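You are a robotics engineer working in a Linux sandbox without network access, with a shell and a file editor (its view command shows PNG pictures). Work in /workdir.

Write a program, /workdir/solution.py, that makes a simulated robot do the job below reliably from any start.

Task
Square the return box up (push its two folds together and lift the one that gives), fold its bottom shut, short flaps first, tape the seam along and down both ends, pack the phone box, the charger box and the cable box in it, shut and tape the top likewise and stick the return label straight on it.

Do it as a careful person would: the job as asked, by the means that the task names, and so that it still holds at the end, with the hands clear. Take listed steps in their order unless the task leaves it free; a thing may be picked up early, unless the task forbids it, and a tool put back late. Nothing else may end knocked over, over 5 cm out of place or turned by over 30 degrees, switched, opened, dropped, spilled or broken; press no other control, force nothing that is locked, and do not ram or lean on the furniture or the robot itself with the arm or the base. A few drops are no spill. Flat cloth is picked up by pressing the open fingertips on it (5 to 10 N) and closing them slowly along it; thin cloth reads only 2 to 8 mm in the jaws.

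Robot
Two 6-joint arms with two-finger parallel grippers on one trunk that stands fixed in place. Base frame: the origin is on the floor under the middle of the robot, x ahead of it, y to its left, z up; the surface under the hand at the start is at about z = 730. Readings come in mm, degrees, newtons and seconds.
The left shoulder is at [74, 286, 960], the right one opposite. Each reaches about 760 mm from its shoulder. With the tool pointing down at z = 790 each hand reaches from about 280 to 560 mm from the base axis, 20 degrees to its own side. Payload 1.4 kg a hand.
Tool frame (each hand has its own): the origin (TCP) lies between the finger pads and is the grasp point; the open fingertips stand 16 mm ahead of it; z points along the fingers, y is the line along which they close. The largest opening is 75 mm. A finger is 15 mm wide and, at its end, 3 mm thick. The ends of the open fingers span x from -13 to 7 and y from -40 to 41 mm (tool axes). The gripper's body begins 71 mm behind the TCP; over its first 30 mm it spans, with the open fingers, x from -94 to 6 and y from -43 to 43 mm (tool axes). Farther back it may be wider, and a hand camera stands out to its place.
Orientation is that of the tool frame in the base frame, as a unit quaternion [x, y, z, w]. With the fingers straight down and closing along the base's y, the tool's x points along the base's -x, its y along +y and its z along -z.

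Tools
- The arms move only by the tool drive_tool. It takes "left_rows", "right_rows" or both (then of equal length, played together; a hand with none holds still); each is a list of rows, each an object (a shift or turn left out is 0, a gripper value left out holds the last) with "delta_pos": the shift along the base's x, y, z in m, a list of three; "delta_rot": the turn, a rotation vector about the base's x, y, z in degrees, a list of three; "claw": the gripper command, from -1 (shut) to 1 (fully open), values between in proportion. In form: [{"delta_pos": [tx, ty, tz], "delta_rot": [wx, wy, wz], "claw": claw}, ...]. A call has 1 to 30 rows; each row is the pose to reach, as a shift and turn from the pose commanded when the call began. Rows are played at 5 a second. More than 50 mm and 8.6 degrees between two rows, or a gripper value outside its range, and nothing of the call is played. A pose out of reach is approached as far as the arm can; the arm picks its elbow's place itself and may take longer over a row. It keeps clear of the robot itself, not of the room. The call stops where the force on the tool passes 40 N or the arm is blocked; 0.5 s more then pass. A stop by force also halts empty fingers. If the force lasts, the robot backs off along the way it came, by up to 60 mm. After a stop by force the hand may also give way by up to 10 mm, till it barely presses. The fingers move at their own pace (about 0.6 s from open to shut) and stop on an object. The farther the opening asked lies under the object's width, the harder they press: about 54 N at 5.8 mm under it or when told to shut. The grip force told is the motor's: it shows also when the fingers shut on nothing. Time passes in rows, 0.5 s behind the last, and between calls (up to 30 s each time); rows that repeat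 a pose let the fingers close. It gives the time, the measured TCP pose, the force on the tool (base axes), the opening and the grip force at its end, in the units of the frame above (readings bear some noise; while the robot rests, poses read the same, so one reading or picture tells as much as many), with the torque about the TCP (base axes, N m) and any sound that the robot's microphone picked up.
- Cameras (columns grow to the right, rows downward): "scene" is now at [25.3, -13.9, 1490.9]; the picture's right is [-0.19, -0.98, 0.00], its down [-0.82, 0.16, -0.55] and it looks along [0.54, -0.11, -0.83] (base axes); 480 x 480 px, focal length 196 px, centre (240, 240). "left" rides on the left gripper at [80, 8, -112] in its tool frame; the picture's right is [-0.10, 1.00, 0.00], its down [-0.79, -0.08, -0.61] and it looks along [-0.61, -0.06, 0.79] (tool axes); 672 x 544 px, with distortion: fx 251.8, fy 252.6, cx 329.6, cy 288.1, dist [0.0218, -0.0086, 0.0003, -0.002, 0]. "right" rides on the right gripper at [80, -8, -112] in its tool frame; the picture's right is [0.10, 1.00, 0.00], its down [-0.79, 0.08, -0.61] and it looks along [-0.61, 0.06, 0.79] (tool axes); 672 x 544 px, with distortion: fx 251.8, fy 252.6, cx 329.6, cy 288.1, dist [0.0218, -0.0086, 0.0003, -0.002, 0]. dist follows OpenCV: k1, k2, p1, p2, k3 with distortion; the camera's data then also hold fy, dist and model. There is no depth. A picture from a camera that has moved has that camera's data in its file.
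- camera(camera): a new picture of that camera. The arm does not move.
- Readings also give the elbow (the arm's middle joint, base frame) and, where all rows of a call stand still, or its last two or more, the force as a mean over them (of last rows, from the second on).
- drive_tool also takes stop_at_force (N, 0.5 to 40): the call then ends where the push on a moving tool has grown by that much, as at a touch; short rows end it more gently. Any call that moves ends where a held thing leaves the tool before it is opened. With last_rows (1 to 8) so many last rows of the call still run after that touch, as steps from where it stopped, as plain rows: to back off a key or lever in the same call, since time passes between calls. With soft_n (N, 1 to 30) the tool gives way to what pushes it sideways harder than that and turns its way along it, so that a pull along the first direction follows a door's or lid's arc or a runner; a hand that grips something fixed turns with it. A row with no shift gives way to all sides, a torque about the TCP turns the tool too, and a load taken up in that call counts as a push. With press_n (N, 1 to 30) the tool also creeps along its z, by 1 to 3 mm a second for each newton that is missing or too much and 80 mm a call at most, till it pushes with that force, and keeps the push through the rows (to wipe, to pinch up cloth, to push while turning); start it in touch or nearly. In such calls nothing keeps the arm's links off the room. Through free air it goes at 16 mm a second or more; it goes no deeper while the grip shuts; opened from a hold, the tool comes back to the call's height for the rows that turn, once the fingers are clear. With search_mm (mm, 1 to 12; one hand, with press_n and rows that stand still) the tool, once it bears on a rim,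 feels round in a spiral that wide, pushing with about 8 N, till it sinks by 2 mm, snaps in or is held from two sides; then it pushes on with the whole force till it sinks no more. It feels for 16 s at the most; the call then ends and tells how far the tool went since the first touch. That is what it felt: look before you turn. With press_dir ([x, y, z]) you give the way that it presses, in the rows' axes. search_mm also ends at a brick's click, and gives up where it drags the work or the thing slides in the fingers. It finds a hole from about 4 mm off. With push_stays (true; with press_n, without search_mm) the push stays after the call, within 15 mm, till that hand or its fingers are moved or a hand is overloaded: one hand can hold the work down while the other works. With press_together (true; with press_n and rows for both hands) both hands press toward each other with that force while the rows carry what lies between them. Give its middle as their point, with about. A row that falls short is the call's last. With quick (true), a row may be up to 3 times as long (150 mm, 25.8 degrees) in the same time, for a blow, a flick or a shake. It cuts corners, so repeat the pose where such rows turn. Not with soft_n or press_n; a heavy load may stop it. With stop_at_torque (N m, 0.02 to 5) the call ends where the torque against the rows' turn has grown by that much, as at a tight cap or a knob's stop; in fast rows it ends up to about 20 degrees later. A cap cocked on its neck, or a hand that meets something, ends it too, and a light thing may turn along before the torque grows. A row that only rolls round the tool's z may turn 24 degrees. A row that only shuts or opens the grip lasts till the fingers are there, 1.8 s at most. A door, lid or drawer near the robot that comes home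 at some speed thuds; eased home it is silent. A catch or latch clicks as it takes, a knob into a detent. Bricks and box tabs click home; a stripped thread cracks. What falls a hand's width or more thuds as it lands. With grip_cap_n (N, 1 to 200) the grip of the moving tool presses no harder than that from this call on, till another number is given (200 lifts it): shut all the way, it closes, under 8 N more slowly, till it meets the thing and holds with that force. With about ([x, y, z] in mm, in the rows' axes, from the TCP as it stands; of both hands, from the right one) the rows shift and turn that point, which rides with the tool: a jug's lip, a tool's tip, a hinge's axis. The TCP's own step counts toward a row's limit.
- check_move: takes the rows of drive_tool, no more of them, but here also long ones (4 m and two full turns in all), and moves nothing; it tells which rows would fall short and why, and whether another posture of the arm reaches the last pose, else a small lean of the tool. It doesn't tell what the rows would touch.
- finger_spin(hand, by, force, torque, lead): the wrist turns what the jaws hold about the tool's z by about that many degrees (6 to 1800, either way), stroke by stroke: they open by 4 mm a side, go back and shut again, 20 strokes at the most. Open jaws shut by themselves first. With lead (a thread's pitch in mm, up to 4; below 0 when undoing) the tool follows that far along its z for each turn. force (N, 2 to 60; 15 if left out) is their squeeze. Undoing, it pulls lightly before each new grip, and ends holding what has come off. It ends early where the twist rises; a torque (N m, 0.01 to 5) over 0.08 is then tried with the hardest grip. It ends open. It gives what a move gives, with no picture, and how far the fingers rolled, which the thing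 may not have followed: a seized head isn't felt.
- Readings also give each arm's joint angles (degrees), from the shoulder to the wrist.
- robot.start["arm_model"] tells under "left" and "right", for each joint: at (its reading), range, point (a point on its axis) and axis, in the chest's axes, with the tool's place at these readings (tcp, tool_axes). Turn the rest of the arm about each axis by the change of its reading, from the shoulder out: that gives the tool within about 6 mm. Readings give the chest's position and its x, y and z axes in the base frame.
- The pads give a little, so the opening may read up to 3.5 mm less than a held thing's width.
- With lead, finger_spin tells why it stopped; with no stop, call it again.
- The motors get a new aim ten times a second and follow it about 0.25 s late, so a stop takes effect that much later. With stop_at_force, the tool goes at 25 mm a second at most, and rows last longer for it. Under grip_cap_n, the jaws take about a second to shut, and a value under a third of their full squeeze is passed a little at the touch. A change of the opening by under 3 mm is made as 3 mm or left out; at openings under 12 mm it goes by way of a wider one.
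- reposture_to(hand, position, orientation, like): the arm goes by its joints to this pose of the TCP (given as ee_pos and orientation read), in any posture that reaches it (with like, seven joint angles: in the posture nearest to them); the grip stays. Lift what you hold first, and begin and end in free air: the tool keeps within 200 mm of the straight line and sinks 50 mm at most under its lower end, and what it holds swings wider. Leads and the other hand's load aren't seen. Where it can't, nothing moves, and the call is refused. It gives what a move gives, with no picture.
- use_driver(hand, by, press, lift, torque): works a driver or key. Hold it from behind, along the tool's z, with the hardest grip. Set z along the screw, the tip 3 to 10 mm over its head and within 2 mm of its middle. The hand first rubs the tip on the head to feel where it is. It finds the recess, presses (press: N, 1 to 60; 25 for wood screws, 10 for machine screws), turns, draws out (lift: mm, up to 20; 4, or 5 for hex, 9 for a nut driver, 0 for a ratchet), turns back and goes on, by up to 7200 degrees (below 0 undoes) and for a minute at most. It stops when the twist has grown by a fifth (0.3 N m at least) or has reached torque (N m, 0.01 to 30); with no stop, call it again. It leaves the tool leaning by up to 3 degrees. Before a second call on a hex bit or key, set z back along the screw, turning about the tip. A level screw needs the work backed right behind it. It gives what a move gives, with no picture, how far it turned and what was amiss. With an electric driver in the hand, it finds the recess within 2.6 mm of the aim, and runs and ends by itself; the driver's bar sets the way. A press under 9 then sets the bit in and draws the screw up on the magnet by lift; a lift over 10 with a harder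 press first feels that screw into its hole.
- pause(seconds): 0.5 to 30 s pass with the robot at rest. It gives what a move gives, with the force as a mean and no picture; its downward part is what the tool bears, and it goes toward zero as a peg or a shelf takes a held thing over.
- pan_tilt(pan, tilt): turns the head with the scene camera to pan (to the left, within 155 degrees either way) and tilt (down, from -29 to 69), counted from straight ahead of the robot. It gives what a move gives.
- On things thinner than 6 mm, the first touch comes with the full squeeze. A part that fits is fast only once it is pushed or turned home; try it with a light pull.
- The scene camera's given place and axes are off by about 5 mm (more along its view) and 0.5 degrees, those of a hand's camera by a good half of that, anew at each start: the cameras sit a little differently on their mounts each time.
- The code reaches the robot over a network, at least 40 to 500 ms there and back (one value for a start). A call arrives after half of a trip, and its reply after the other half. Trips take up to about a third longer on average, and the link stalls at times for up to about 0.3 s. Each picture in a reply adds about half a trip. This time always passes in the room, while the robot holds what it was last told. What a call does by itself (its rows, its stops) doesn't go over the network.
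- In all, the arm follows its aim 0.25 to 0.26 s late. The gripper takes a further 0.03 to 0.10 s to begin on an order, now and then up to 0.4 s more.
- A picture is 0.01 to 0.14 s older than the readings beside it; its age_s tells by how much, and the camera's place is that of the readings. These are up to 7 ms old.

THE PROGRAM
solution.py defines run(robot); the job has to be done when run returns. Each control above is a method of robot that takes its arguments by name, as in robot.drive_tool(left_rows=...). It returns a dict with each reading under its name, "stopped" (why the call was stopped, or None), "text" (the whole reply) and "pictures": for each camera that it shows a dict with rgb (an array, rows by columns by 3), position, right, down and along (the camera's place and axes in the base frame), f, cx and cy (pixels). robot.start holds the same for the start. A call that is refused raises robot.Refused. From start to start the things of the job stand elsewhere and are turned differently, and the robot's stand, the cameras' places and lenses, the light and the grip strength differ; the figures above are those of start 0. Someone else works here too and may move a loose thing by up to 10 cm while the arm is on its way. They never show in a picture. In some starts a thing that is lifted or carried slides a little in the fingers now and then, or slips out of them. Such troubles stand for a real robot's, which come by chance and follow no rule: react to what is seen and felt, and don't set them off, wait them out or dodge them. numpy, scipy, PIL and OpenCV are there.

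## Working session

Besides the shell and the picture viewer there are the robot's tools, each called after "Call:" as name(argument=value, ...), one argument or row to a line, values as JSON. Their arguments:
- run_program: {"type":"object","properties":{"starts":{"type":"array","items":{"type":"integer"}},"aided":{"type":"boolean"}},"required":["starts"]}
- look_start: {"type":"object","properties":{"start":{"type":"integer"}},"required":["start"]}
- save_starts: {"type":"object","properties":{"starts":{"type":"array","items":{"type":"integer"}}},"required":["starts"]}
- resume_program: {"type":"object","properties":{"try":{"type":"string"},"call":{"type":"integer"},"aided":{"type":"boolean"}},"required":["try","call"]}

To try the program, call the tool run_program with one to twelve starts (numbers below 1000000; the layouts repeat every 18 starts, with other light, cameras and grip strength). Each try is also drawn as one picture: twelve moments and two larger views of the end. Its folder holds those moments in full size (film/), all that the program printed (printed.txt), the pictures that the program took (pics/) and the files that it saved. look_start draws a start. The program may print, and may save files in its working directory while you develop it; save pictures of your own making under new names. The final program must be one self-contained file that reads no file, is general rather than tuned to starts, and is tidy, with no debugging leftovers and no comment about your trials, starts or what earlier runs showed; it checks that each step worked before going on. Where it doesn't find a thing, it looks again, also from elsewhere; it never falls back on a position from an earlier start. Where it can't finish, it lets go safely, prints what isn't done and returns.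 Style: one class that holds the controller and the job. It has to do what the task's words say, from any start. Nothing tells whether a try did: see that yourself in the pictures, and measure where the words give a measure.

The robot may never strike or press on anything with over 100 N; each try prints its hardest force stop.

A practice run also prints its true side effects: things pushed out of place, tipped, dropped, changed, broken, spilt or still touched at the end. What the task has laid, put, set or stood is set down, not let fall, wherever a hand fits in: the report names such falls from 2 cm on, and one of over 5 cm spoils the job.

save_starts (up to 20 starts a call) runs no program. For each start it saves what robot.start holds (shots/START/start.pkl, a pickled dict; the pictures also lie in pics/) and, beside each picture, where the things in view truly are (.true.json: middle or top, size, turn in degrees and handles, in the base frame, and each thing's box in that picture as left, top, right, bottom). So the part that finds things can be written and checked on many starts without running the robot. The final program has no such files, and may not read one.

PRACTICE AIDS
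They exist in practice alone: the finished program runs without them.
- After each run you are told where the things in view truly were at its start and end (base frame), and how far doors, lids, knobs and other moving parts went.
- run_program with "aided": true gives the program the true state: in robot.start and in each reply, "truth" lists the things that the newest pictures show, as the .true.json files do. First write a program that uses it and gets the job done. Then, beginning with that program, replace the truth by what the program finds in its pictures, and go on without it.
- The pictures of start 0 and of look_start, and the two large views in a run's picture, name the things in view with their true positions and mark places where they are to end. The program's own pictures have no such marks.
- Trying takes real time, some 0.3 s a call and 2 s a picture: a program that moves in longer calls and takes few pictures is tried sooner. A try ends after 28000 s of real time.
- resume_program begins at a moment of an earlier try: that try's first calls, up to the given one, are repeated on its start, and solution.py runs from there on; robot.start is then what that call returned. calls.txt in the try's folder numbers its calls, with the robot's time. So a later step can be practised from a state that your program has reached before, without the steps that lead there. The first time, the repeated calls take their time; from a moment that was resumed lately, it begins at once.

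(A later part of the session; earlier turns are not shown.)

```bash
cd /workdir; ls; wc -l src/*; cat mk; cat t/s1.py; cat t/devtail.py; ls runs | tail -8
```

```text
__pycache__
dev
mk
pics
runs
shots
solution.py
src
start0
t
tmp
  210 src/a_geo.py
  208 src/b_things.py
  238 src/c_ctl.py
  304 src/d_see.py
  200 src/e_hand.py
  459 src/f_box.py
  108 src/g_job.py
    4 src/z_run.py
 1731 total
#!/bin/bash
# mk [script]: build solution.py, with a dev script or plain
cd /workdir
if [ -n "$1" ]; then cat src/[a-y]_*.py t/devtail.py t/$1.py > solution.py; else cat src/[a-z]_*.py | grep -v 'self.note(\|self.share' > solution.py; fi
python3 -m py_compile solution.py && wc -l solution.py

RESUME, LOUD, RETRY, PEEK, STOP = None, False, 3, (), None
def script(p):
    p.work()


import pickle, copy, time, traceback, glob
import sys, types, os
T0 = os.popen('date +%T').read().strip()
sys.modules["devspot"] = types.ModuleType("devspot"); sys.modules["devspot"].Spot = Spot; Spot.__module__ = "devspot"
np.set_printoptions(suppress=True, linewidth=220, precision=1)
PEEK, STOP = (), None
NAMES = dict(phone='phone box', charger='charger box', cable='cable box', label='return label', gun='red tape gun', sticker='return label', leaflet='box leaflet')


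class Counting:
    def __init__(s, robot):
        s.r, s.n, s.T, s.start, s.Refused = robot, 0, {}, robot.start, robot.Refused
    def __getattr__(s, name):
        def call(**k):
            r = getattr(s.r, name)(**k)
            s.n += 1
            s.last = r
            odd = [(k, v) for k, v in r.items() if "out of reach" in k or k == "stopped" and v]
            if odd: say("  ! %d %s %s" % (s.n, name, str(odd)[:200]), True, s.n)
            for t in r.get("truth") or []:
                s.T[t["name"].replace("return box ", "")] = dict(t, n=s.n)
            return r
        return call


FULL = []


def say(line, always=False, n=0):
    FULL.append("%d %s" % (n, line))
    if LOUD or always: print(line)


def ints(v):
    return " ".join("%d" % round(x) if np.isfinite(x) else "?" for x in np.ravel(v))


class Dev(Packer):
    gauge, troubles_ = None, 0
    def __init__(self, robot):
        super().__init__(Counting(robot))
        self.marks_, self.log_ = {}, []
    def state_(self):
        return {k: v for k, v in self.__dict__.items() if k not in ("robot", "marks_", "log_", "troubles_")}
    def mark(self, name):
        self.now = {k: v for k, v in self.now.items() if k not in ("pictures", "truth")}
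        FULL.append("%d @ %s" % (self.robot.n, name))
        self.marks_[name] = copy.deepcopy((self.state_(), self.robot.n, self.robot.T))
        print("@", name, self.robot.n, end="\n" if LOUD else " ")
    def resume(self, run, name):
        state, self.robot.n, self.robot.T = pickle.load(open(glob.glob("/workdir/runs/%s_*/marks.pkl" % run)[0], "rb"))[name]
        self.__dict__.update(state); self.at_rest = False
    def note(self, *what):
        line = " ".join(map(str, ["  ", *what, *["%s[%s] w%.1f" % (h[0], ints(self.miss(h) @ turned(self.things["box"][2] * Z)), self.width(h)) for h in HANDS]]))
        say(line, what[0] == "review", self.robot.n)
        if what[0] in PEEK:
            for c in CAMERAS: self.picture(c)
    def picture(self, camera):
        view = super().picture(camera)
        self.now = {k: v for k, v in self.now.items() if k not in ("pictures", "truth")}
        self.log_.append(dict(camera=camera, pic=self.robot.last["pictures"][camera], n=self.robot.n, state=copy.deepcopy(self.state_())))
        return view
    def to_mine(self, p):
        p = np.array(p, float)
        return p if self.gauge is None else turned(self.gauge[2] * Z) @ p + [*self.gauge[:2], 0]
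    def truth(self, name, since=0):
        T = {k: t for k, t in self.robot.T.items() if t["n"] > since}
        g = 0 if self.gauge is None else self.gauge[2]
        if name != "box":
            t = T.get(NAMES[name])
            return np.r_[self.to_mine(t["centre"])[:2], t["yaw"] + g] if t else np.full(3, np.nan)
        H = {k: (self.to_mine(t["pivot"]), t["now"]) for k, t in T.items() if "flap" in k and "pivot" in t}
        end = "top" if self.bottom_shut else "bottom"
        P = lambda s: np.mean([H[k][0] for k in ("%s top flap" % s, "%s bottom flap" % s) if k in H] or [np.full(3, np.nan)], 0)
        F = lambda s: H.get("%s %s flap" % (s, end), (0, np.nan))[1]
        if self.stance == "standing":
            E = lambda s: H.get("%s %s flap" % (s, end), (P(s),))[0]
            sides = sorted(("left", "right"), key=lambda s: -E(s)[1]) + sorted(("front", "back"), key=lambda s: E(s) @ heading(self.things["box"][2] + 90))
            u, w = E(sides[1]) - E(sides[0]), E(sides[3]) - E(sides[2])
            return np.r_[np.nanmean([E(sides[0]) + u / 2, E(sides[2]) + w / 2], 0)[:2], bearing(u), wrap(bearing(w) - bearing(u)), [F(s) for s in sides]]
        if self.things["box"][3] < 10 and "return box" in T:
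            t = T["return box"]
            return np.r_[self.to_mine(t["centre"] + 70 * heading(t["yaw"]))[:2], t["yaw"] + g]
        u, w = P("right") - P("left"), P("back") - P("front")
        return np.r_[(P("left") + u / 2)[:2], bearing(u), np.degrees(np.arctan2(w[2], w @ unit(u))), [F(s) for s in ("left", "right", "front", "back")]]
    def calibrate(self, views):
        tally = super().calibrate(views)
        names = [n for n in ("phone", "charger", "cable", "label", "gun") if n in self.things and np.isfinite(self.truth(n)[0])]
        if names:
            A, B = np.array([self.truth(n)[:2] for n in names]), np.array([self.things[n][:2] for n in names])
            ok = np.linalg.norm(A - B, axis=1) < 30
            a, b = (A[ok] - A[ok].mean(0)) @ [1, 1j], (B[ok] - B[ok].mean(0)) @ [1, 1j]
            turn = np.degrees(np.angle((b * a.conj()).sum()))
            self.gauge = np.r_[B[ok].mean(0) - turned(turn * Z)[:2, :2] @ A[ok].mean(0), turn]
            print("gauge", self.gauge, "share %.2f" % np.divide(*sum(tally.values()).sum(0)))
        return tally
    def look(self, name, *a, **k):
        n, first, err, before = self.robot.n, len(self.log_), None, self.things[name].copy()
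        try:
            return super().look(name, *a, **k)
        except RuntimeError as e:
            err = e
            raise
        finally:
            t, s = self.truth(name, n), self.things[name]
            for l in self.log_[first:]:
                l.update(name=name, truth=t, found=s.copy(), first=first, T=copy.deepcopy({k: v for k, v in self.robot.T.items() if v["n"] > n}))
            if name in self.carried():
                t = self.robot.T.get(NAMES[name]); c = self.parts(name, True)
                h = next(h for h in HANDS if self.held[h] and self.held[h].name == name)
                o, a = self.in_hand(h); pos, ax = tool_pose(h, self.joints(h))
                mid = pos + ax @ (o + a @ (Z * (29 if name == "gun" else ITEMS[name][2] / 2)))
                say(" ".join(map(str, ["inhand#%d" % first, name, "FAIL" if err else "", s, "true-mine uwz", ints((self.to_mine(t["centre"]) - mid) @ turned(self.things["box"][2] * Z)) if t else "?", "| %.2f %d" % self.share])), err, n)
                t = s = before = np.zeros(3)
            d = s[:len(t)] - t
            d[2] = wrap(d[2], 360 if name == "gun" else 90 if name == "sticker" else 180)
            if name in self.carried(): pass
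            else:
                say(" ".join(["look#%d" % first, name, "FAIL" if err else "", ints(s), "| err", ints(d), "| exp", ints((before - s)[:3]), "| %.2f %d" % self.share]), err or np.nanmax(np.r_[0, np.abs(d[:3])]) > 7 or np.abs(before - s)[:2].max() > 25, n)
    def attempt(self, *steps):
        name = getattr(steps[0], "__name__", None) or steps[0].args[0]
        if name not in ("recover", "left", "right"):
            key = name + str(sum(k.rstrip("0123456789") == name for k in self.marks_))
            self.mark(key)
            if key == STOP: raise KeyboardInterrupt
        trouble = super().attempt(*steps)
        if trouble:
            print("TROUBLE", self.robot.n, repr(trouble), [f.name + ":%d" % f.lineno for f in traceback.extract_tb(trouble.__traceback__)][1:][-4:])
            self.troubles_ += 1
            if self.troubles_ > RETRY: raise KeyboardInterrupt
        return trouble


def run(robot):
    p = Dev(robot)
    if RESUME: p.resume(*RESUME)
    try:
        script(p)
    except (Exception, KeyboardInterrupt) as e:
        print("ERR", p.robot.n, repr(e), [(f.name, f.lineno) for f in traceback.extract_tb(e.__traceback__)][1:][-5:])
    finally:
        pickle.dump(p.marks_, open("marks.pkl", "wb"))
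        open("full.txt", "w").write("\n".join(FULL))
        for l in p.log_: l["pic"] = dict(l["pic"], rgb=cv2.imencode(".png", np.asarray(l["pic"]["rgb"], np.uint8))[1])
        pickle.dump(p.log_, open("log.pkl", "wb"))
        print("end", p.robot.n, "t%.0f" % p.now["time"], "cpu %.0f" % time.process_time(), "pics", len(p.log_), T0, os.popen("date +%T").read().strip())

105_start7
106_start0
106_start1
106_start2
106_start3
107_start2
107_start4
107_start5
```

```bash
cd /workdir; cat src/a_geo.py src/b_things.py
```

```text
"""Square up, fold, tape, pack and label a return box with two soft arms.

Lengths are in mm, angles in degrees, forces in N, all in the base frame.
For the box, u runs along its long walls to the robot's right and w across them, away from it.
"""
import contextlib
import functools
import heapq
import itertools
from collections import Counter, namedtuple
from types import SimpleNamespace

import cv2
import numpy as np
from scipy.spatial.distance import cdist
from scipy.spatial.transform import Rotation

X, Y, Z = np.eye(3)
TABLE = 730.0

# ---------------------------------------------------------------- the robot
HANDS = ("left", "right")
CAMERAS = ("scene", *HANDS)
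SIDE = {"left": 1.0, "right": -1.0}
OTHER = {"left": "right", "right": "left"}
LIMITS = np.array([[-148, 173], [-88, 118], [20, 175], [-88, 88], [2, 178], [-118, 118]], float)
STIFFNESS = np.array([80, 80, 80, 10, 10, 10.0])      # N m per radian between command and reading
FLEX = np.array([0.0, 0.03, 0.03, 0.68, 0.5, 0.5])    # degrees per N m between reading and link
PARK = np.array([-38, -5, 85, 62, 90, 0.0])
WATCH = {"left": np.array([-18, 18, 111, 69, 30, 66.0]), "right": np.array([-41, 13, 88, 71, 56, -51.0])}
END_VIEW = np.array([-27, 14, 95, 43, 37, -98.0])
SURVEY = np.array([[14, 14, 93, 24, 70, -74], [8, 38, 57, 72, 47, 10], [-13, 37, 85, 67, 41, 34], [-7, 29, 95, 70, 50, 73],
                   [48, 21, 74, 70, 114, 82], [62, -6, 131, 9, 134, 83], [63, 5, 113, 70, 126, -84]], float)
OPEN = 75.0
TCP = np.zeros(3)
TIP = np.array([-3.0, 0, 16])
FINGER = np.array([(16, -13, 3), (-11, -23, 10), (-30, -42, 19), (-48, -68, 30), (-56, -90, 32), (-71, -94, 32)], float)
GRIPPER = np.array([(x, y, z, 0) for x in np.linspace(-94, 6, 6) for y in np.linspace(-43, 43, 5) for z in (-71, -87)]
                   + [(-44, 0, z, 32) for z in (-100, -125, -150, -175)]
                   + [(x, 0, -122, 6) for x in (0, 20, 40, 60)] + [(85, 0, -118, 21)], float)

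Spot = namedtuple("Spot", "point axes at opening push", defaults=(TIP, None, TCP))
Spot.__doc__ = "The tool, turned to axes, has its point `at` on `point` and exerts the force `push` there."


def unit(v):
    return np.asarray(v, float) / np.linalg.norm(v)


def cos(angle):
    return np.cos(np.radians(angle))


def sin(angle):
    return np.sin(np.radians(angle))


def heading(angle):
    return cos(angle) * X + sin(angle) * Y


def bearing(v):
    return np.degrees(np.arctan2(v[1], v[0]))


def wrap(angle, period=360):
    return (angle + period / 2) % period - period / 2


def near(state, goal, slack):
    """Whether a state (x, y, yaw) is within the slack (mm, degrees) of the goal."""
    return np.linalg.norm(state[:2] - goal[:2]) < slack[0] and abs(wrap(state[2] - goal[2])) <= slack[1]


def turned(rotvec):
    return Rotation.from_rotvec(np.radians(rotvec)).as_matrix()


def turn_of(matrix):
    return np.degrees(Rotation.from_matrix(matrix).as_rotvec())


def frame(z, x):
    """Axes with this z, and with x as near to the given one as may be."""
    z = unit(z)
    x = unit(x - (x @ z) * z)
    return np.column_stack([x, np.cross(z, x), z])


def pose_of(spot):
    return spot.point - spot.axes @ spot.at, spot.axes


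def moved(spot, shift=TCP, **changes):
    return spot._replace(point=spot.point + shift, **changes)


def above(spot, rise, back=0):
    """The spot raised and drawn back along the fingers, without its push."""
    return moved(spot, rise * Z - back * spot.axes[:, 2], push=TCP)


def on(state, spot, height=TABLE):
    """A spot given in the axes of a thing with this state (x, y, yaw), in the base frame."""
    turn = turned(state[2] * Z)
    return spot._replace(point=turn @ spot.point + [*state[:2], height], axes=turn @ spot.axes, push=turn @ spot.push)


def arm_chain(hand, q):
    """Shoulder, elbow, knuckle, wrist and TCP, and the tool's axes, for one or many sets of joint angles."""
    side = SIDE[hand]
    swing, shoulder, elbow, knuckle, yaw, roll = np.moveaxis(q, -1, 0)[..., None]
    out = cos(swing) * X - side * sin(swing) * Y

    def ray(angle):
        return sin(angle) * out + cos(angle) * Z

    pitch = shoulder + elbow + knuckle
    z = sin(yaw) * ray(pitch) - side * cos(yaw) * np.cross(Z, out)
    x = cos(roll) * ray(pitch + 90) - side * sin(roll) * np.cross(z, ray(pitch + 90))
    links = [np.array([60, 300 * side, 960]) + 20 * out, 264 * ray(shoulder),
             245 * ray(shoulder + elbow) + 60 * ray(shoulder + elbow - 90), 74 * ray(pitch), 166.3 * z + 44 * x]
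    return np.cumsum(np.stack(links, -2), -2), np.stack([x, np.cross(z, x), z], -1)


def tool_pose(hand, q):
    points, axes = arm_chain(hand, q)
    return points[..., 4, :], axes


def joints_for(hand, position, axes):
    """Joint angles that give a pose of the TCP; NaN where it is out of reach."""
    side = SIDE[hand]
    x, z = axes[:, 0], axes[:, 2]
    wrist = position - 166.3 * z - 44 * x - [60, 300 * side, 960]
    out = heading(bearing(wrist))
    pitch = wrap(np.degrees(np.arctan2(z @ out, z[2])) - 135) + 135
    far, high = wrist @ out - 20 - 74 * sin(pitch), wrist[2] - 74 * cos(pitch)
    upper, lower = 264.0, np.hypot(245, 60)
    stretch = (far ** 2 + high ** 2 - upper ** 2 - lower ** 2) / (2 * upper * lower)
    if abs(stretch) > 1:
        return np.full(6, np.nan)
    bend = np.degrees(np.arccos(stretch))
    shoulder = np.degrees(np.arctan2(far, high) - np.arctan2(lower * sin(bend), upper + lower * cos(bend)))
    elbow = bend + np.degrees(np.arctan2(60, 245))
    yaw = np.degrees(np.arcsin(np.clip(z[1] * out[0] - z[0] * out[1], -1, 1)))
    level = cos(pitch) * out - sin(pitch) * Z
    roll = np.degrees(np.arctan2(np.linalg.det([level, x, z]), level @ x))
    return np.array([-side * bearing(wrist), shoulder, elbow, pitch - shoulder - elbow, 90 + side * yaw, -side * roll])


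def joint_room(q):
    """How far the joint nearest to its end is from it."""
    return np.nan_to_num(np.minimum(q - LIMITS[:, 0], LIMITS[:, 1] - q).min(-1), nan=-99)


def joint_torques(hand, q, loads):
    """Torques (N m) that forces at points of the tool, given as (point, force), put on the joints."""
    (shoulder, elbow, knuckle, wrist, tcp), axes = arm_chain(hand, q)
    side = SIDE[hand]
    across = heading(90 - side * q[0])
    pivots = np.array([[60, 300 * side, 960], shoulder, elbow, knuckle, wrist, wrist])
    spins = np.array([-side * Z, across, across, across, -side * unit(np.cross(across, wrist - knuckle)), -side * axes[:, 2]])
    moment = sum((np.cross(tcp + axes @ at - pivots, force) for at, force in loads), np.zeros((6, 3)))
    return (spins * moment).sum(1) / 1000


def hand_balls(opening):
    """The gripper as balls (x, y, z, radius) in the tool's axes."""
    balls = []
    for z in (16, 7, -2, -11, -20, -30, -40, -48, -56, -68):
        back, thick = (np.interp(-z, -FINGER[:, 0], FINGER[:, i]) for i in (1, 2))
        for x in np.linspace(back, 6, 2 + int((6 - back) / 24)):
            balls += [(x, s * (opening / 2 + t), z, 0) for s in (1, -1) for t in (0, thick)]
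    return np.vstack([balls, GRIPPER])


def arm_balls(hand, q, balls):
    """The given balls of the hand and those of the arm's links in the base frame."""
    points, axes = arm_chain(hand, q)
    on_hand = points[..., 4:, :] + balls[:, :3] @ np.swapaxes(axes, -1, -2)
    place = np.r_[0.2:1:0.2, 1:2.01:0.125, 2.5, 3]
    share = np.maximum(0, 1 - np.abs(place[:, None] - np.arange(5)))
    radii = np.r_[balls[:, 3], np.interp(place, (0, 1, 1.3, 2, 3), (44, 52, 52, 40, 36))]
    centres = np.concatenate([on_hand, share @ points], -2)
    return np.concatenate([centres, np.broadcast_to(radii[:, None], centres.shape[:-1] + (1,))], -1)


def apart(one, other):
    """The least distance from one or many sets of balls (..., n, 4) to another set."""
    distance = (cdist(one[..., :3].reshape(-1, 3), other[:, :3]) - other[:, 3]).min(1)
    return (distance.reshape(one.shape[:-1]) - one[..., 3]).min(-1)


def block(centre, size, axes=np.eye(3)):
    return np.asarray(centre, float), axes, np.asarray(size, float) / 2


def gap(balls, blocks):
    """The least distance from the balls (..., n, 4) to any of the blocks; below zero inside."""
    least = np.full(balls.shape[:-2], 999.0)
    for centre, axes, half in blocks:
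        d = np.abs((balls[..., :3] - centre) @ axes) - half
        away = np.sqrt((np.maximum(d, 0) ** 2).sum(-1)) + np.minimum(d.max(-1), 0) - balls[..., 3]
        least = np.minimum(least, away.min(-1))
    return least


TRUNK = [block((45, 0, 867), (250, 880, 44)), block((0, 0, 1200), (120, 120, 600))]
TABLE_TOP = block((500, 0, TABLE - 100), (2000, 3000, 200))


# ---------------------------------------------------------------- the things
ITEMS = {"phone": np.array([138, 58, 30.0]), "charger": np.array([70, 50, 34.0]), "cable": np.array([85, 46, 26.0])}
LABEL_HEIGHT = 805.0
LABEL_OFFSET = 20    # from the seam to the middle of the stuck label
# How a thing differs from the table in log(red / green), log(blue / green) and log(green), scaled to about one.
COLOURS = {"box": (1.8, -1.8, 0), "phone": (3, -3, 1.2), "label": (0, 0, 3.5), "leaflet": (1, -1, 4), "charger": (-1.6, 1.6, 0),
           "cable": (0.5, -1.2, 0), "gun": (1.6, 1.6, 0), "sticker": (-1.2, 1.2, 1)}
GRID = np.stack(np.meshgrid(np.arange(150, 1000, 4.0), np.arange(-950, 600, 4.0), 0, indexing="ij"), -1)[:, :, 0]
FLAPS = ("left", "right", "near", "far")
FOLDS = ((0, 0, 0, 0), (0, 55, 0, 0), (55, 55, 0, 0), (85, 85, 42, 0), (85, 85, 42, 42), (90, 90, 90, 90))
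LEANING = 25         # a flap that stays in by more than this is creased
FITS = 0.55          # the share of a thing's outline that the pictures must bear out
TRIES = 5
# Width in the jaws, squeeze, weight and centre of mass.
GRIPS = {"phone": (58, 20, 2.0, 15 * Z), "charger": (49.5, 20, 0.8, 17 * Z), "cable": (45.5, 20, 0.6, 13 * Z), "gun": (22, 200, 5.0, np.array([10, -5, 29.0]))}
# How an item is held to go into the box (pitch, offset) and where it goes (u, w, headings of the tool's x, height).
PACKING = {"phone": (16, 24, 0, 0, (0, 180), 8), "charger": (0, 16, -29, -10, (-90,), 38), "cable": (0, 22, 29, -5, (-90,), 38)}
ROLLER = np.array([140.5, -49.5, 29])
HOVER = 75.0
ASIDE = 170          # the work keeps to the right of this y
# Where the arms can do each piece of the work (x, y, yaw).
SQUARING, SQUARED = np.array([425, -140, -86.0]), np.array([418, -45, -86.0])
FOLDING, TAPING = np.array([480, -212, -64.0]), np.array([420, -152, -49.0])
LYING, FILLING = np.array([470, -130, -75.0]), np.array([355, -5, -119.0])
GUN_STAND = np.array([390, -543, 47.0])


def placed(parts, origin, axes):
    return [(origin + axes @ centre, axes @ turn, half) for centre, turn, half in parts]


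def balls_of(parts):
    """Points on the edges and faces of blocks, as balls without a radius."""
    points = np.vstack([centre + np.array(list(itertools.product(*[np.linspace(-h, h, 2 + int(h / 25)) if h > 3 else [0] for h in half]))) @ axes.T
                        for centre, axes, half in parts])
    return np.c_[points, np.zeros(len(points))]


def board(start, along, length, across, width, outward):
    """A panel of card, from the middle of one edge of its inner face."""
    return block(start + along * length / 2 + 2 * outward, (length, width, 4), np.column_stack([along, across, outward]))


def box_parts(skew, flaps, far_end):
    """The box about its middle: x along the long walls, z toward the end whose flaps are given."""
    short, slant = cos(skew) * X + sin(skew) * Y, sin(skew) * X - cos(skew) * Y
    walls = [(-95 * X, -slant, short, 140, 42), (95 * X, slant, short, 140, 42), (-70 * short, -Y, X, 190, 46), (70 * short, Y, X, 190, 46)]
    parts = [board(middle - height * Z, Z, 2 * height, across, width, out) for middle, out, across, width, height in walls]
    for end, angles in ((Z, flaps), (-Z, [far_end] * 4)):
        for (middle, out, across, width, height), angle in zip(walls, angles):
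            along, outward = cos(angle) * end - sin(angle) * out, cos(angle) * out + sin(angle) * end
            parts.append(board(middle + 2 * (out - outward) + height * end, along, 70, across, width - 2, outward))
    return parts


def gun_parts(whole):
    """The tape gun about its middle, lying on its side: its red handle and hub, or all of it."""
    handle = [block((-92, -17, 0), (122, 22, 34))]
    if whole:
        return handle + [block((32, 8.5, 0), (100, 100, 58), turned(angle * Z)) for angle in (0, 45)] + [block((115, -38, 0), (76, 50, 58))]
    return handle + [block((32, 8.5, 27), (72, 19.3, 1), turned(angle * Z)) for angle in range(0, 180, 30)]


def shape(name, whole):
    """Blocks about the place on the table under a thing: what shows of it in its colour, or all of it."""
    if name == "gun":
        return placed(gun_parts(whole), 29 * Z, np.eye(3))
    if name == "leaflet":
        return [block((0, -31, 132), (420, 3, 295), turned(-26 * X))]
    if name == "feeder":
        return [block((0, 26, 37), (120, 118, 74))]
    if name == "label":
        return [block((0, 0, LABEL_HEIGHT - TABLE), (76, 114, 0.4))] + shape("feeder", whole) * whole
    if name == "sticker":
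        return [block((0, 0, 97), (114, 76, 0.4))]
    size = ITEMS[name]
    return [block(size[2] * Z, (*size[:2], 0.4))] if name == "phone" and not whole else [block(size[2] / 2 * Z, size)]


def item_grasp(name, flip, pitch, lean, off):
    """A grasp from above across an item, in its own axes."""
    _, width, height = ITEMS[name]
    x, opening = heading(flip), min(OPEN, width + 22)
    tip = max(height - 19, 6 + opening / 2 * sin(abs(lean)) + 10 * sin(abs(pitch)))
    return Spot((off + 16 * sin(pitch)) * x + tip * Z, turned(lean * x) @ frame(-Z, x) @ turned(pitch * Y), 16 * Z, opening)


def gun_grasp(along, flip, pitch, lean):
    """A grasp from above across the tape gun's handle, in the gun's own axes."""
    return Spot(np.array([along, -17, 25 + 30 * sin(abs(lean))]), turned(lean * X) @ frame(-Z, heading(flip)) @ turned(pitch * Y), TCP, 60)


def short_spot(side, angle, away=0, rho=57, force=0, lean=0.15):
    """Closed fingertips on the outside of a short flap (-1 left, 1 right), from the middle of the box's rim."""
    along, normal = cos(angle) * Z - side * sin(angle) * X, sin(angle) * Z + side * cos(angle) * X
    tilt = np.interp(angle, (15, 70), (80, 50))
    axes = frame(lean * Y - Z if side > 0 else sin(tilt) * X - cos(tilt) * Z, -Y)
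    return Spot(95 * side * X - 48 * Y + rho * along + (5 + away) * normal, axes, TIP, 0, -force * normal)


def long_spot(side, angle):
    """Fingers round the left end of a long flap (-1 near, 1 far), from the middle of the box's rim."""
    along = cos(angle) * Z - side * sin(angle) * Y
    return Spot(72 * side * Y - 89 * X + 4 * Z + 54 * along, frame(cos(18) * X - sin(18) * along, -along), TCP, 45)


def sheet_spot(ahead, rise, pitch, swivel, opening=0):
    """Fingers over and under the near end of a sheet that lies along x."""
    return Spot(ahead * X + rise * Z, turned(pitch * Y) @ frame(heading(swivel), heading(swivel + 90)), TIP, opening)


def peeling(label, swivel):
    """Spots that lead onto the label's free end (four) and then draw it off its feeder."""
    path = ((-50, 60), (-25, 0), (-20, 0), (18, 0), (13, 10), (-12, 20), (-45, 28), (-65, 50), (-65, 115))
    return [on(label + [0, 0, 90], sheet_spot(ahead - 57, rise, 10, swivel, 22 * (i < 4)), LABEL_HEIGHT) for i, (ahead, rise) in enumerate(path)]


def laying(swivel):
    """Spots, from the middle of the box's rim, that let the hanging label down on the top (six) and then come out from under it."""
    path = ((-41, 106, 8), (-31, 66, 8), (-31, 39, 8), (-35, 28, 14), (-38, 18, 21), (-39, 11, 26),
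            (-39, 17, 26), (-49, 18, 26), (-61, 20, 26), (-81, 24, 26), (-110, 46, 26), (-110, 100, 26))
    return [moved(sheet_spot(*pose, swivel, 13 * (i > 5)), LABEL_OFFSET * Y) for i, pose in enumerate(path)]


def dab(ahead, aside, rise=0, force=0):
    """Closed fingertips on the stuck label, from the middle of the box's rim."""
    return Spot(np.array([ahead, LABEL_OFFSET + aside, 6.0 + rise]), frame(0.35 * Y - 0.05 * X - Z, -Y), TIP, 0, -force * Z)


# ---------------------------------------------------------------- pictures
def project(view, eye, points):
    """Pixels of points for a camera at eye (position, axes)."""
    local = (points - eye[0]) @ eye[1]
    depth = np.maximum(local[..., 2], 1.0)
    x, y = np.clip(local[..., 0] / depth, -2, 2), np.clip(local[..., 1] / depth, -2, 2)
    k1, k2, p1, p2 = view.dist[:4]
    r = x * x + y * y
    gain = 1 + k1 * r + k2 * np.minimum(r, 4) ** 2
    return np.stack([x * gain + 2 * p1 * x * y + p2 * (r + 2 * x * x), y * gain + p1 * (r + 2 * y * y) + 2 * p2 * x * y], -1) * view.focal + view.centre


def sample(image, pixels):
    """The image at the pixels; NaN outside of it."""
    flat = pixels.reshape(-1, 2).astype(np.float32)
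    padded = np.concatenate([flat, np.zeros((-len(flat) % 1024 or 1024, 2), np.float32)]).reshape(-1, 1024, 2)
    values = cv2.remap(image, padded, None, cv2.INTER_LINEAR, borderValue=(np.nan,) * 3)
    return values.reshape(-1, *image.shape[2:])[:len(flat)].reshape(pixels.shape[:-1] + image.shape[2:])


def first_hits(origin, points, parts):
    """For each point and part, how far past the point the ray to it enters the part; inf if it never does."""
    centres, axes, halves = map(np.array, zip(*parts))
    distance = np.linalg.norm(points - origin, axis=1, keepdims=True)
    ray = np.einsum("nk,mkj->nmj", (points - origin) / distance, axes) + 1e-12
    start = np.einsum("mk,mkj->mj", origin - centres, axes)
    a, b = (-halves - start) / ray, (halves - start) / ray
    enter, leave = np.minimum(a, b).max(-1), np.maximum(a, b).min(-1)
    return np.where((enter < leave) & (enter > 0), enter - distance, np.inf)


def outline(parts, others, origin, spacing):
    """Points where the parts stand out against what is behind them, seen from origin, spacing radians apart."""
    owner, local, along = [], [], []
    for index, (centre, axes, half) in enumerate(parts):
        seen_from = (origin - centre) @ axes
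        for a in np.flatnonzero(half > 6):
            b, c = (a + 1) % 3, (a + 2) % 3
            for signs in itertools.product((-1, 1), repeat=2):
                if (signs[0] * seen_from[b] > half[b]) != (signs[1] * seen_from[c] > half[c]):
                    count = 2 + int(2 * half[a] * np.hypot(seen_from[b], seen_from[c]) / (seen_from @ seen_from) / spacing)
                    edge = np.empty((count, 3))
                    edge[:, a], edge[:, [b, c]] = np.linspace(-1, 1, 2 * count + 1)[1::2] * (half[a] - 2), signs * half[[b, c]]
                    owner, local, along = owner + [index] * count, local + list(edge), along + [axes[:, a]] * count
    marks = SimpleNamespace(owner=np.array(owner), local=np.array(local))
    points = points_of(marks, parts)
    out = np.cross(points - origin, along)
    out *= np.sign(((points - np.array([part[0] for part in parts])[owner]) * out).sum(1))[:, None] / np.linalg.norm(out, axis=1, keepdims=True)
    behind = first_hits(origin, points + 4 * out, parts).min(1)
    keep = (first_hits(origin, points, parts + others).min(1) > -1.5) & (behind > 15)
    return SimpleNamespace(owner=marks.owner[keep], local=marks.local[keep], points=points[keep], out=out[keep], outer=np.isinf(behind[keep]))


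def points_of(marks, parts):
    centres, axes, _ = map(np.array, zip(*parts))
    return centres[marks.owner] + np.einsum("nij,nj->ni", axes[marks.owner], marks.local)


def contrast(view, name, inner, outer):
    """How much more the inner pixels look like the thing than the outer ones, up to 1; NaN where unseen."""
    return np.clip((sample(view.tones, inner) - sample(view.tones, outer)) @ COLOURS[name], -0.5, 1)


def find_edges(view, name, pixels, normals, outer, reach):
    """How far along each normal the picture shows the edge, and how clear it is (0 to 1)."""
    steps = np.arange(-reach - 1.5, reach + 1.6, 0.5)
    line = pixels[:, None] + steps[:, None] * normals[:, None]
    colour, tone = sample(view.rgb, line), sample(view.tones, line) @ COLOURS[name]
    slope = np.linalg.norm(colour[:, 4:-2] - colour[:, 2:-4], axis=-1) / (colour[:, 3:-3].sum(-1) + 60)
    likely = np.where(outer[:, None], np.clip(1.6 * (tone[:, :-6] - tone[:, 6:]), 0.02, 1), 0.5)
    slope, steps, rows = np.nan_to_num(slope), steps[3:-3], np.arange(len(pixels))
    peak = np.pad((slope[:, 1:-1] >= slope[:, :-2]) & (slope[:, 1:-1] > slope[:, 2:]), ((0, 0), (1, 1)))
    merit = np.nan_to_num(peak * np.sqrt(slope / 0.02) * likely)
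    best = (merit * np.exp(-0.5 * (steps / reach) ** 2)).argmax(1).clip(1, len(steps) - 2)
    before, here, after = (slope[rows, best + i] for i in (-1, 0, 1))
    fine = np.clip(0.25 * (after - before) / np.maximum(2 * here - before - after, 1e-9), -0.25, 0.25)
    return steps[best] + fine, np.where(np.isnan(tone).any(1), np.nan, np.minimum(merit[rows, best], 1))
```

```bash
cd /workdir; cat src/c_ctl.py
```

```text
class Packer:
    """The controller and the job. A step that goes wrong raises RuntimeError."""

    def __init__(self, robot):
        self.robot = robot
        self.now = robot.start
        self.offsets = {hand: np.zeros(6) for hand in HANDS}
        self.mounts = {camera: np.zeros(6) for camera in CAMERAS}
        self.opening = {hand: self.width(hand) for hand in HANDS}
        self.held = dict.fromkeys(HANDS)
        self.command, self.aim, self.give = {}, {}, {}
        self.things = {}
        self.homes = {}
        self.table = TABLE_TOP
        self.stance = "lying"
        self.at_rest = self.surveyed = self.bottom_shut = self.sealed = self.labelled = False
        self.swivel = None
        self.elbow_room = 30
        self.heard = []
        self.trim = np.zeros(3)
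        self.random = np.random.default_rng(0)

    # ------------------------------------------------------------ readings
    def width(self, hand):
        return self.now[hand + "_gripper_width"]

    def reading(self, hand):
        return np.array(self.now[hand + "_ee_pos"], float), Rotation.from_quat(self.now[hand + "_orientation"]).as_matrix()

    def read_joints(self, hand):
        return np.delete(np.array(self.now[hand + "_joint angles"], float), 2)

    def weights(self, hand):
        held = self.held[hand]
        return [(held.centre, -held.weight * Z)] if held else []

    def slack(self, hand, q, loads):
        """True joint angles less their readings."""
        return self.offsets[hand] + FLEX * joint_torques(hand, q, loads + [(np.array([-44, 0, -96.0]), -9 * Z)])

    def joints(self, hand):
        q, aim = self.read_joints(hand), self.aim[hand]
        return q + self.slack(hand, q, self.weights(hand) + [(aim.at, -aim.push)])

    def where(self, hand, at=TIP):
        position, axes = tool_pose(hand, self.joints(hand))
        return position + axes @ at

    def miss(self, hand):
        """From the aim to where that point of the tool has got to."""
        return self.where(hand, self.aim[hand].at) - self.aim[hand].point

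    # ------------------------------------------------------------ motion
    def rebase(self):
        """Take the arms' present poses as their commands."""
        for hand in HANDS:
            position, axes = self.reading(hand)
            try:
                self.now = self.robot.reposture_to(hand=hand, position=position.tolist(), orientation=Rotation.from_matrix(axes).as_quat().tolist(),
                                                   like=list(self.now[hand + "_joint angles"]))
            except self.robot.Refused:
                pass
            self.command[hand] = position, axes
            q = joints_for(hand, position, axes)
            self.give[hand] = self.slack(hand, q, self.weights(hand))
            self.aim[hand] = Spot(*tool_pose(hand, q + self.give[hand]), TCP)

    def give_at(self, hand, spot):
        """True joint angles less those to command, so that the soft arm holds the spot with its push."""
        q = joints_for(hand, *pose_of(spot))
        loads = self.weights(hand) + [(spot.at, -spot.push)]
        return self.slack(hand, q, loads) + np.degrees(joint_torques(hand, q, loads) / STIFFNESS)

    def go(self, step=30.0, turn=6.0, rows=1, **paths):
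        """Lead one hand or both in straight lines through a spot or a list of them."""
        paths = {hand: path if isinstance(path, list) else [path] for hand, path in paths.items()}
        commands = {hand: [] for hand in paths}
        last = {hand: (self.aim[hand], self.give[hand], self.opening[hand]) for hand in paths}
        for index in range(max(map(len, paths.values()))):
            legs, count = {}, rows
            for hand, path in paths.items():
                spot = path[min(index, len(path) - 1)]
                if joint_room(joints_for(hand, *pose_of(spot))) < -1:
                    raise RuntimeError(f"the {hand} hand cannot reach its aim")
                position, axes = pose_of(last[hand][0])
                start, spin = position + axes @ spot.at, turn_of(spot.axes @ axes.T)
                legs[hand] = spot, start, axes, spin
                count = max(count, int(np.ceil(max(np.linalg.norm(spot.point - start) / step, np.linalg.norm(spin) / turn))))
            for hand, (spot, start, axes, spin) in legs.items():
                _, give0, opening0 = last[hand]
                give, opening = self.give_at(hand, spot), opening0 if spot.opening is None else spot.opening
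                for t in np.arange(1, count + 1) / count:
                    q = joints_for(hand, *pose_of(Spot(start + t * (spot.point - start), turned(t * spin) @ axes, spot.at)))
                    if np.isnan(q[0]):
                        raise RuntimeError(f"the {hand} hand's way is out of reach")
                    commands[hand].append((*tool_pose(hand, q - give0 - t * (give - give0)), opening0 + t * (opening - opening0)))
                last[hand] = spot, give, opening
        self.play(commands)
        for hand in paths:
            self.aim[hand], self.give[hand], self.opening[hand] = last[hand]

    def play(self, commands, **options):
        """Send commanded poses and openings as rows, splitting steps that are too long for one."""
        rows = {hand: [] for hand in commands}
        for poses in zip(*commands.values()):
            before = [row[-1] if row else self.command[hand] for hand, row in rows.items()]
            steps = [(b[0] - a[0], turn_of(b[1] @ a[1].T)) for a, b in zip(before, poses)]
            count = 1 + int(max(max(np.linalg.norm(shift) / 48, np.linalg.norm(spin) / 8.3) for shift, spin in steps))
            for row, a, b, (shift, spin) in zip(rows.values(), before, poses, steps):
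                row += [(a[0] + t * shift, turned(t * spin) @ a[1], b[2]) for t in np.arange(1, count + 1) / count]
        for first in range(0, max(map(len, rows.values())), 30):
            call = {}
            for hand, row in rows.items():
                position, axes = self.command[hand]
                call[hand + "_rows"] = [{"delta_pos": ((p - position) / 1000).tolist(), "delta_rot": turn_of(a @ axes.T).tolist(),
                                         "claw": float(np.clip(2 * opening / OPEN - 1, -1, 1))} for p, a, opening in row[first:first + 30]]
                self.command[hand] = row[first:first + 30][-1][:2]
            self.now, self.at_rest = self.robot.drive_tool(**call, **options), False
            self.heard += str(self.now.get("heard", "")).replace(",", " ").split()
            trouble = self.now["stopped"] or next((key for key in self.now if "out of reach" in key), None)
            if trouble:
                for hand in HANDS:
                    if "left the tool" in trouble and hand + " hand" in trouble:
                        self.lose(hand)
                self.elbow_room += 8 * ("other arm" in self.now["text"])
                self.rebase()
                raise RuntimeError(trouble)

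    def lose(self, hand):
        """Take what the hand held to lie under it."""
        held = self.held[hand]
        if held:
            position, axes = tool_pose(hand, self.joints(hand))
            self.things[held.name] = np.array([*(position + axes @ held.origin)[:2], bearing(axes @ held.axes[:, 0])])
            self.held[hand] = None

    def grip(self, hand, opening, force=200):
        """Work the fingers with the arm still, and give the width they come to."""
        self.opening[hand] = opening
        self.play({hand: [(*self.command[hand], opening)] * (3 if opening else 6)}, grip_cap_n=force)
        return self.width(hand)

    def shift(self, hand, by, **options):
        """Move straight on from the aim and stop pushing."""
        self.go(**{hand: moved(self.aim[hand], by, push=TCP, opening=None)}, **options)

    # ------------------------------------------------------------ finding a way
    def balls(self, hand, opening=None):
        balls = hand_balls(self.opening[hand] if opening is None else opening)
        return np.vstack([balls, self.held[hand].balls]) if self.held[hand] else balls

    def carried(self):
        return [held.name for held in self.held.values() if held]

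    def obstacles(self, but=()):
        return [part for name in self.things if name not in (*but, *self.carried()) for part in self.parts(name, whole=True)]

    def clearance(self, hand, q, balls, blocks):
        """Room between the arm at joint angles q (n, 6) and the blocks, the table, the trunk and the other arm."""
        mine = arm_balls(hand, q, balls)
        theirs = arm_balls(OTHER[hand], self.joints(OTHER[hand]), self.balls(OTHER[hand]))
        return np.minimum(gap(mine, blocks + TRUNK + [TABLE_TOP]), apart(mine, theirs) - self.elbow_room)

    def route(self, hand, start, goal, balls, blocks):
        """Joint angles along the shortest way found that keeps clear of everything."""
        ends = np.array([start, goal])
        ends_room, ends_balls = self.clearance(hand, ends, balls, blocks), arm_balls(hand, ends, balls[::16])[..., :3]

        def free(q, room):
            off = np.linalg.norm(arm_balls(hand, q, balls[::16])[:, None, :, :3] - ends_balls, axis=-1).max(-1)
            return self.clearance(hand, q, balls, blocks) >= np.minimum(room, (ends_room - 2 + 0.12 * off).min(-1))

        def length(a, b):
            return np.linalg.norm((b - a) * [9, 9, 7, 4.5, 3.5, 3], axis=-1)

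        def between(a, b):
            return np.linspace(a, b, 2 + int(length(a, b) / 22))

        if free(between(start, goal), 35).all():
            return ends
        lifts = [joints_for(hand, p + rise * Z - back * axes[:, 2], axes) for p, axes in zip(*tool_pose(hand, ends))
                 for rise, back in ((50, 0), (120, 0), (200, 0), (0, 70), (60, 70))]
        for room, spread in ((35, 1.0), (22, 1.3), (12, 1.6)):
            loose = start + self.random.uniform(-0.1, 1.1, (60, 1)).clip(0, 1) * (goal - start)
            loose += spread * self.random.normal([0, -12, -4, 0, 0, 0], [12, 12, 14, 20, 14, 18], (60, 6))
            nodes = np.vstack([lifts, loose])
            nodes = nodes[joint_room(nodes) > 7]
            nodes = np.vstack([ends, nodes[free(nodes, room)]])
            queue, reached = [(0.0, 0.0, (0,))], set()
            while queue:
                _, cost, way = heapq.heappop(queue)
                if way[-1] in reached or len(way) > 1 and not free(between(*nodes[list(way[-2:])]), room).all():
                    continue
                if way[-1] == 1:
                    return nodes[list(way)]
                reached.add(way[-1])
                for i in set(range(len(nodes))) - reached:
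                    further = cost + length(nodes[way[-1]], nodes[i]) + 40
                    heapq.heappush(queue, (further + length(nodes[i], goal), further, way + (i,)))
        raise RuntimeError(f"no free way for the {hand} hand")

    def travel(self, hand, spot, but=()):
        """Bring the hand to the spot through free air, round whatever is in the way."""
        goal = joints_for(hand, *pose_of(spot))
        if joint_room(goal) < 0:
            raise RuntimeError(f"the {hand} hand cannot reach its aim")
        opening = self.opening[hand] if spot.opening is None else spot.opening
        start = joints_for(hand, *pose_of(self.aim[hand]))
        way = self.route(hand, start, goal, self.balls(hand, max(opening, self.opening[hand])), self.obstacles(but))
        spots = []
        for a, b in zip(way, way[1:]):
            positions, axes = tool_pose(hand, np.linspace(a, b, 9))
            count = 1 + int(max(np.linalg.norm(np.diff(positions, axis=0), axis=1).max() / 34,
                                np.linalg.norm(turn_of(axes[1:] @ axes[:-1].transpose(0, 2, 1)), axis=1).max() / 7) * 8)
            spots += [Spot(*tool_pose(hand, a + t * (b - a)), TCP) for t in np.r_[1:count + 1, count] / count]
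        spots[-1] = spot
        self.go(step=48, turn=8.3, **{hand: spots})

    def assume(self, hand, q):
        if np.abs(self.joints(hand) - q).max() > 4:
            self.travel(hand, Spot(*tool_pose(hand, q), TCP))

    def park(self, *hands):
        for hand in hands or HANDS:
            self.assume(hand, PARK)

    def watch(self, *hands):
        """Hold the hands aside with their cameras on the work."""
        for hand in hands or HANDS:
            self.assume(hand, WATCH[hand])

    def can_reach(self, hand, spots, blocks):
        """Whether the arm can hold each of the spots, clear of the blocks."""
        q = np.array([joints_for(hand, *pose_of(spot)) for spot in spots])
        return (joint_room(q - self.offsets[hand]).min() > 5
                and gap(arm_balls(hand, q, hand_balls(spots[0].opening)), blocks + TRUNK + [TABLE_TOP]).min() > 4)
```

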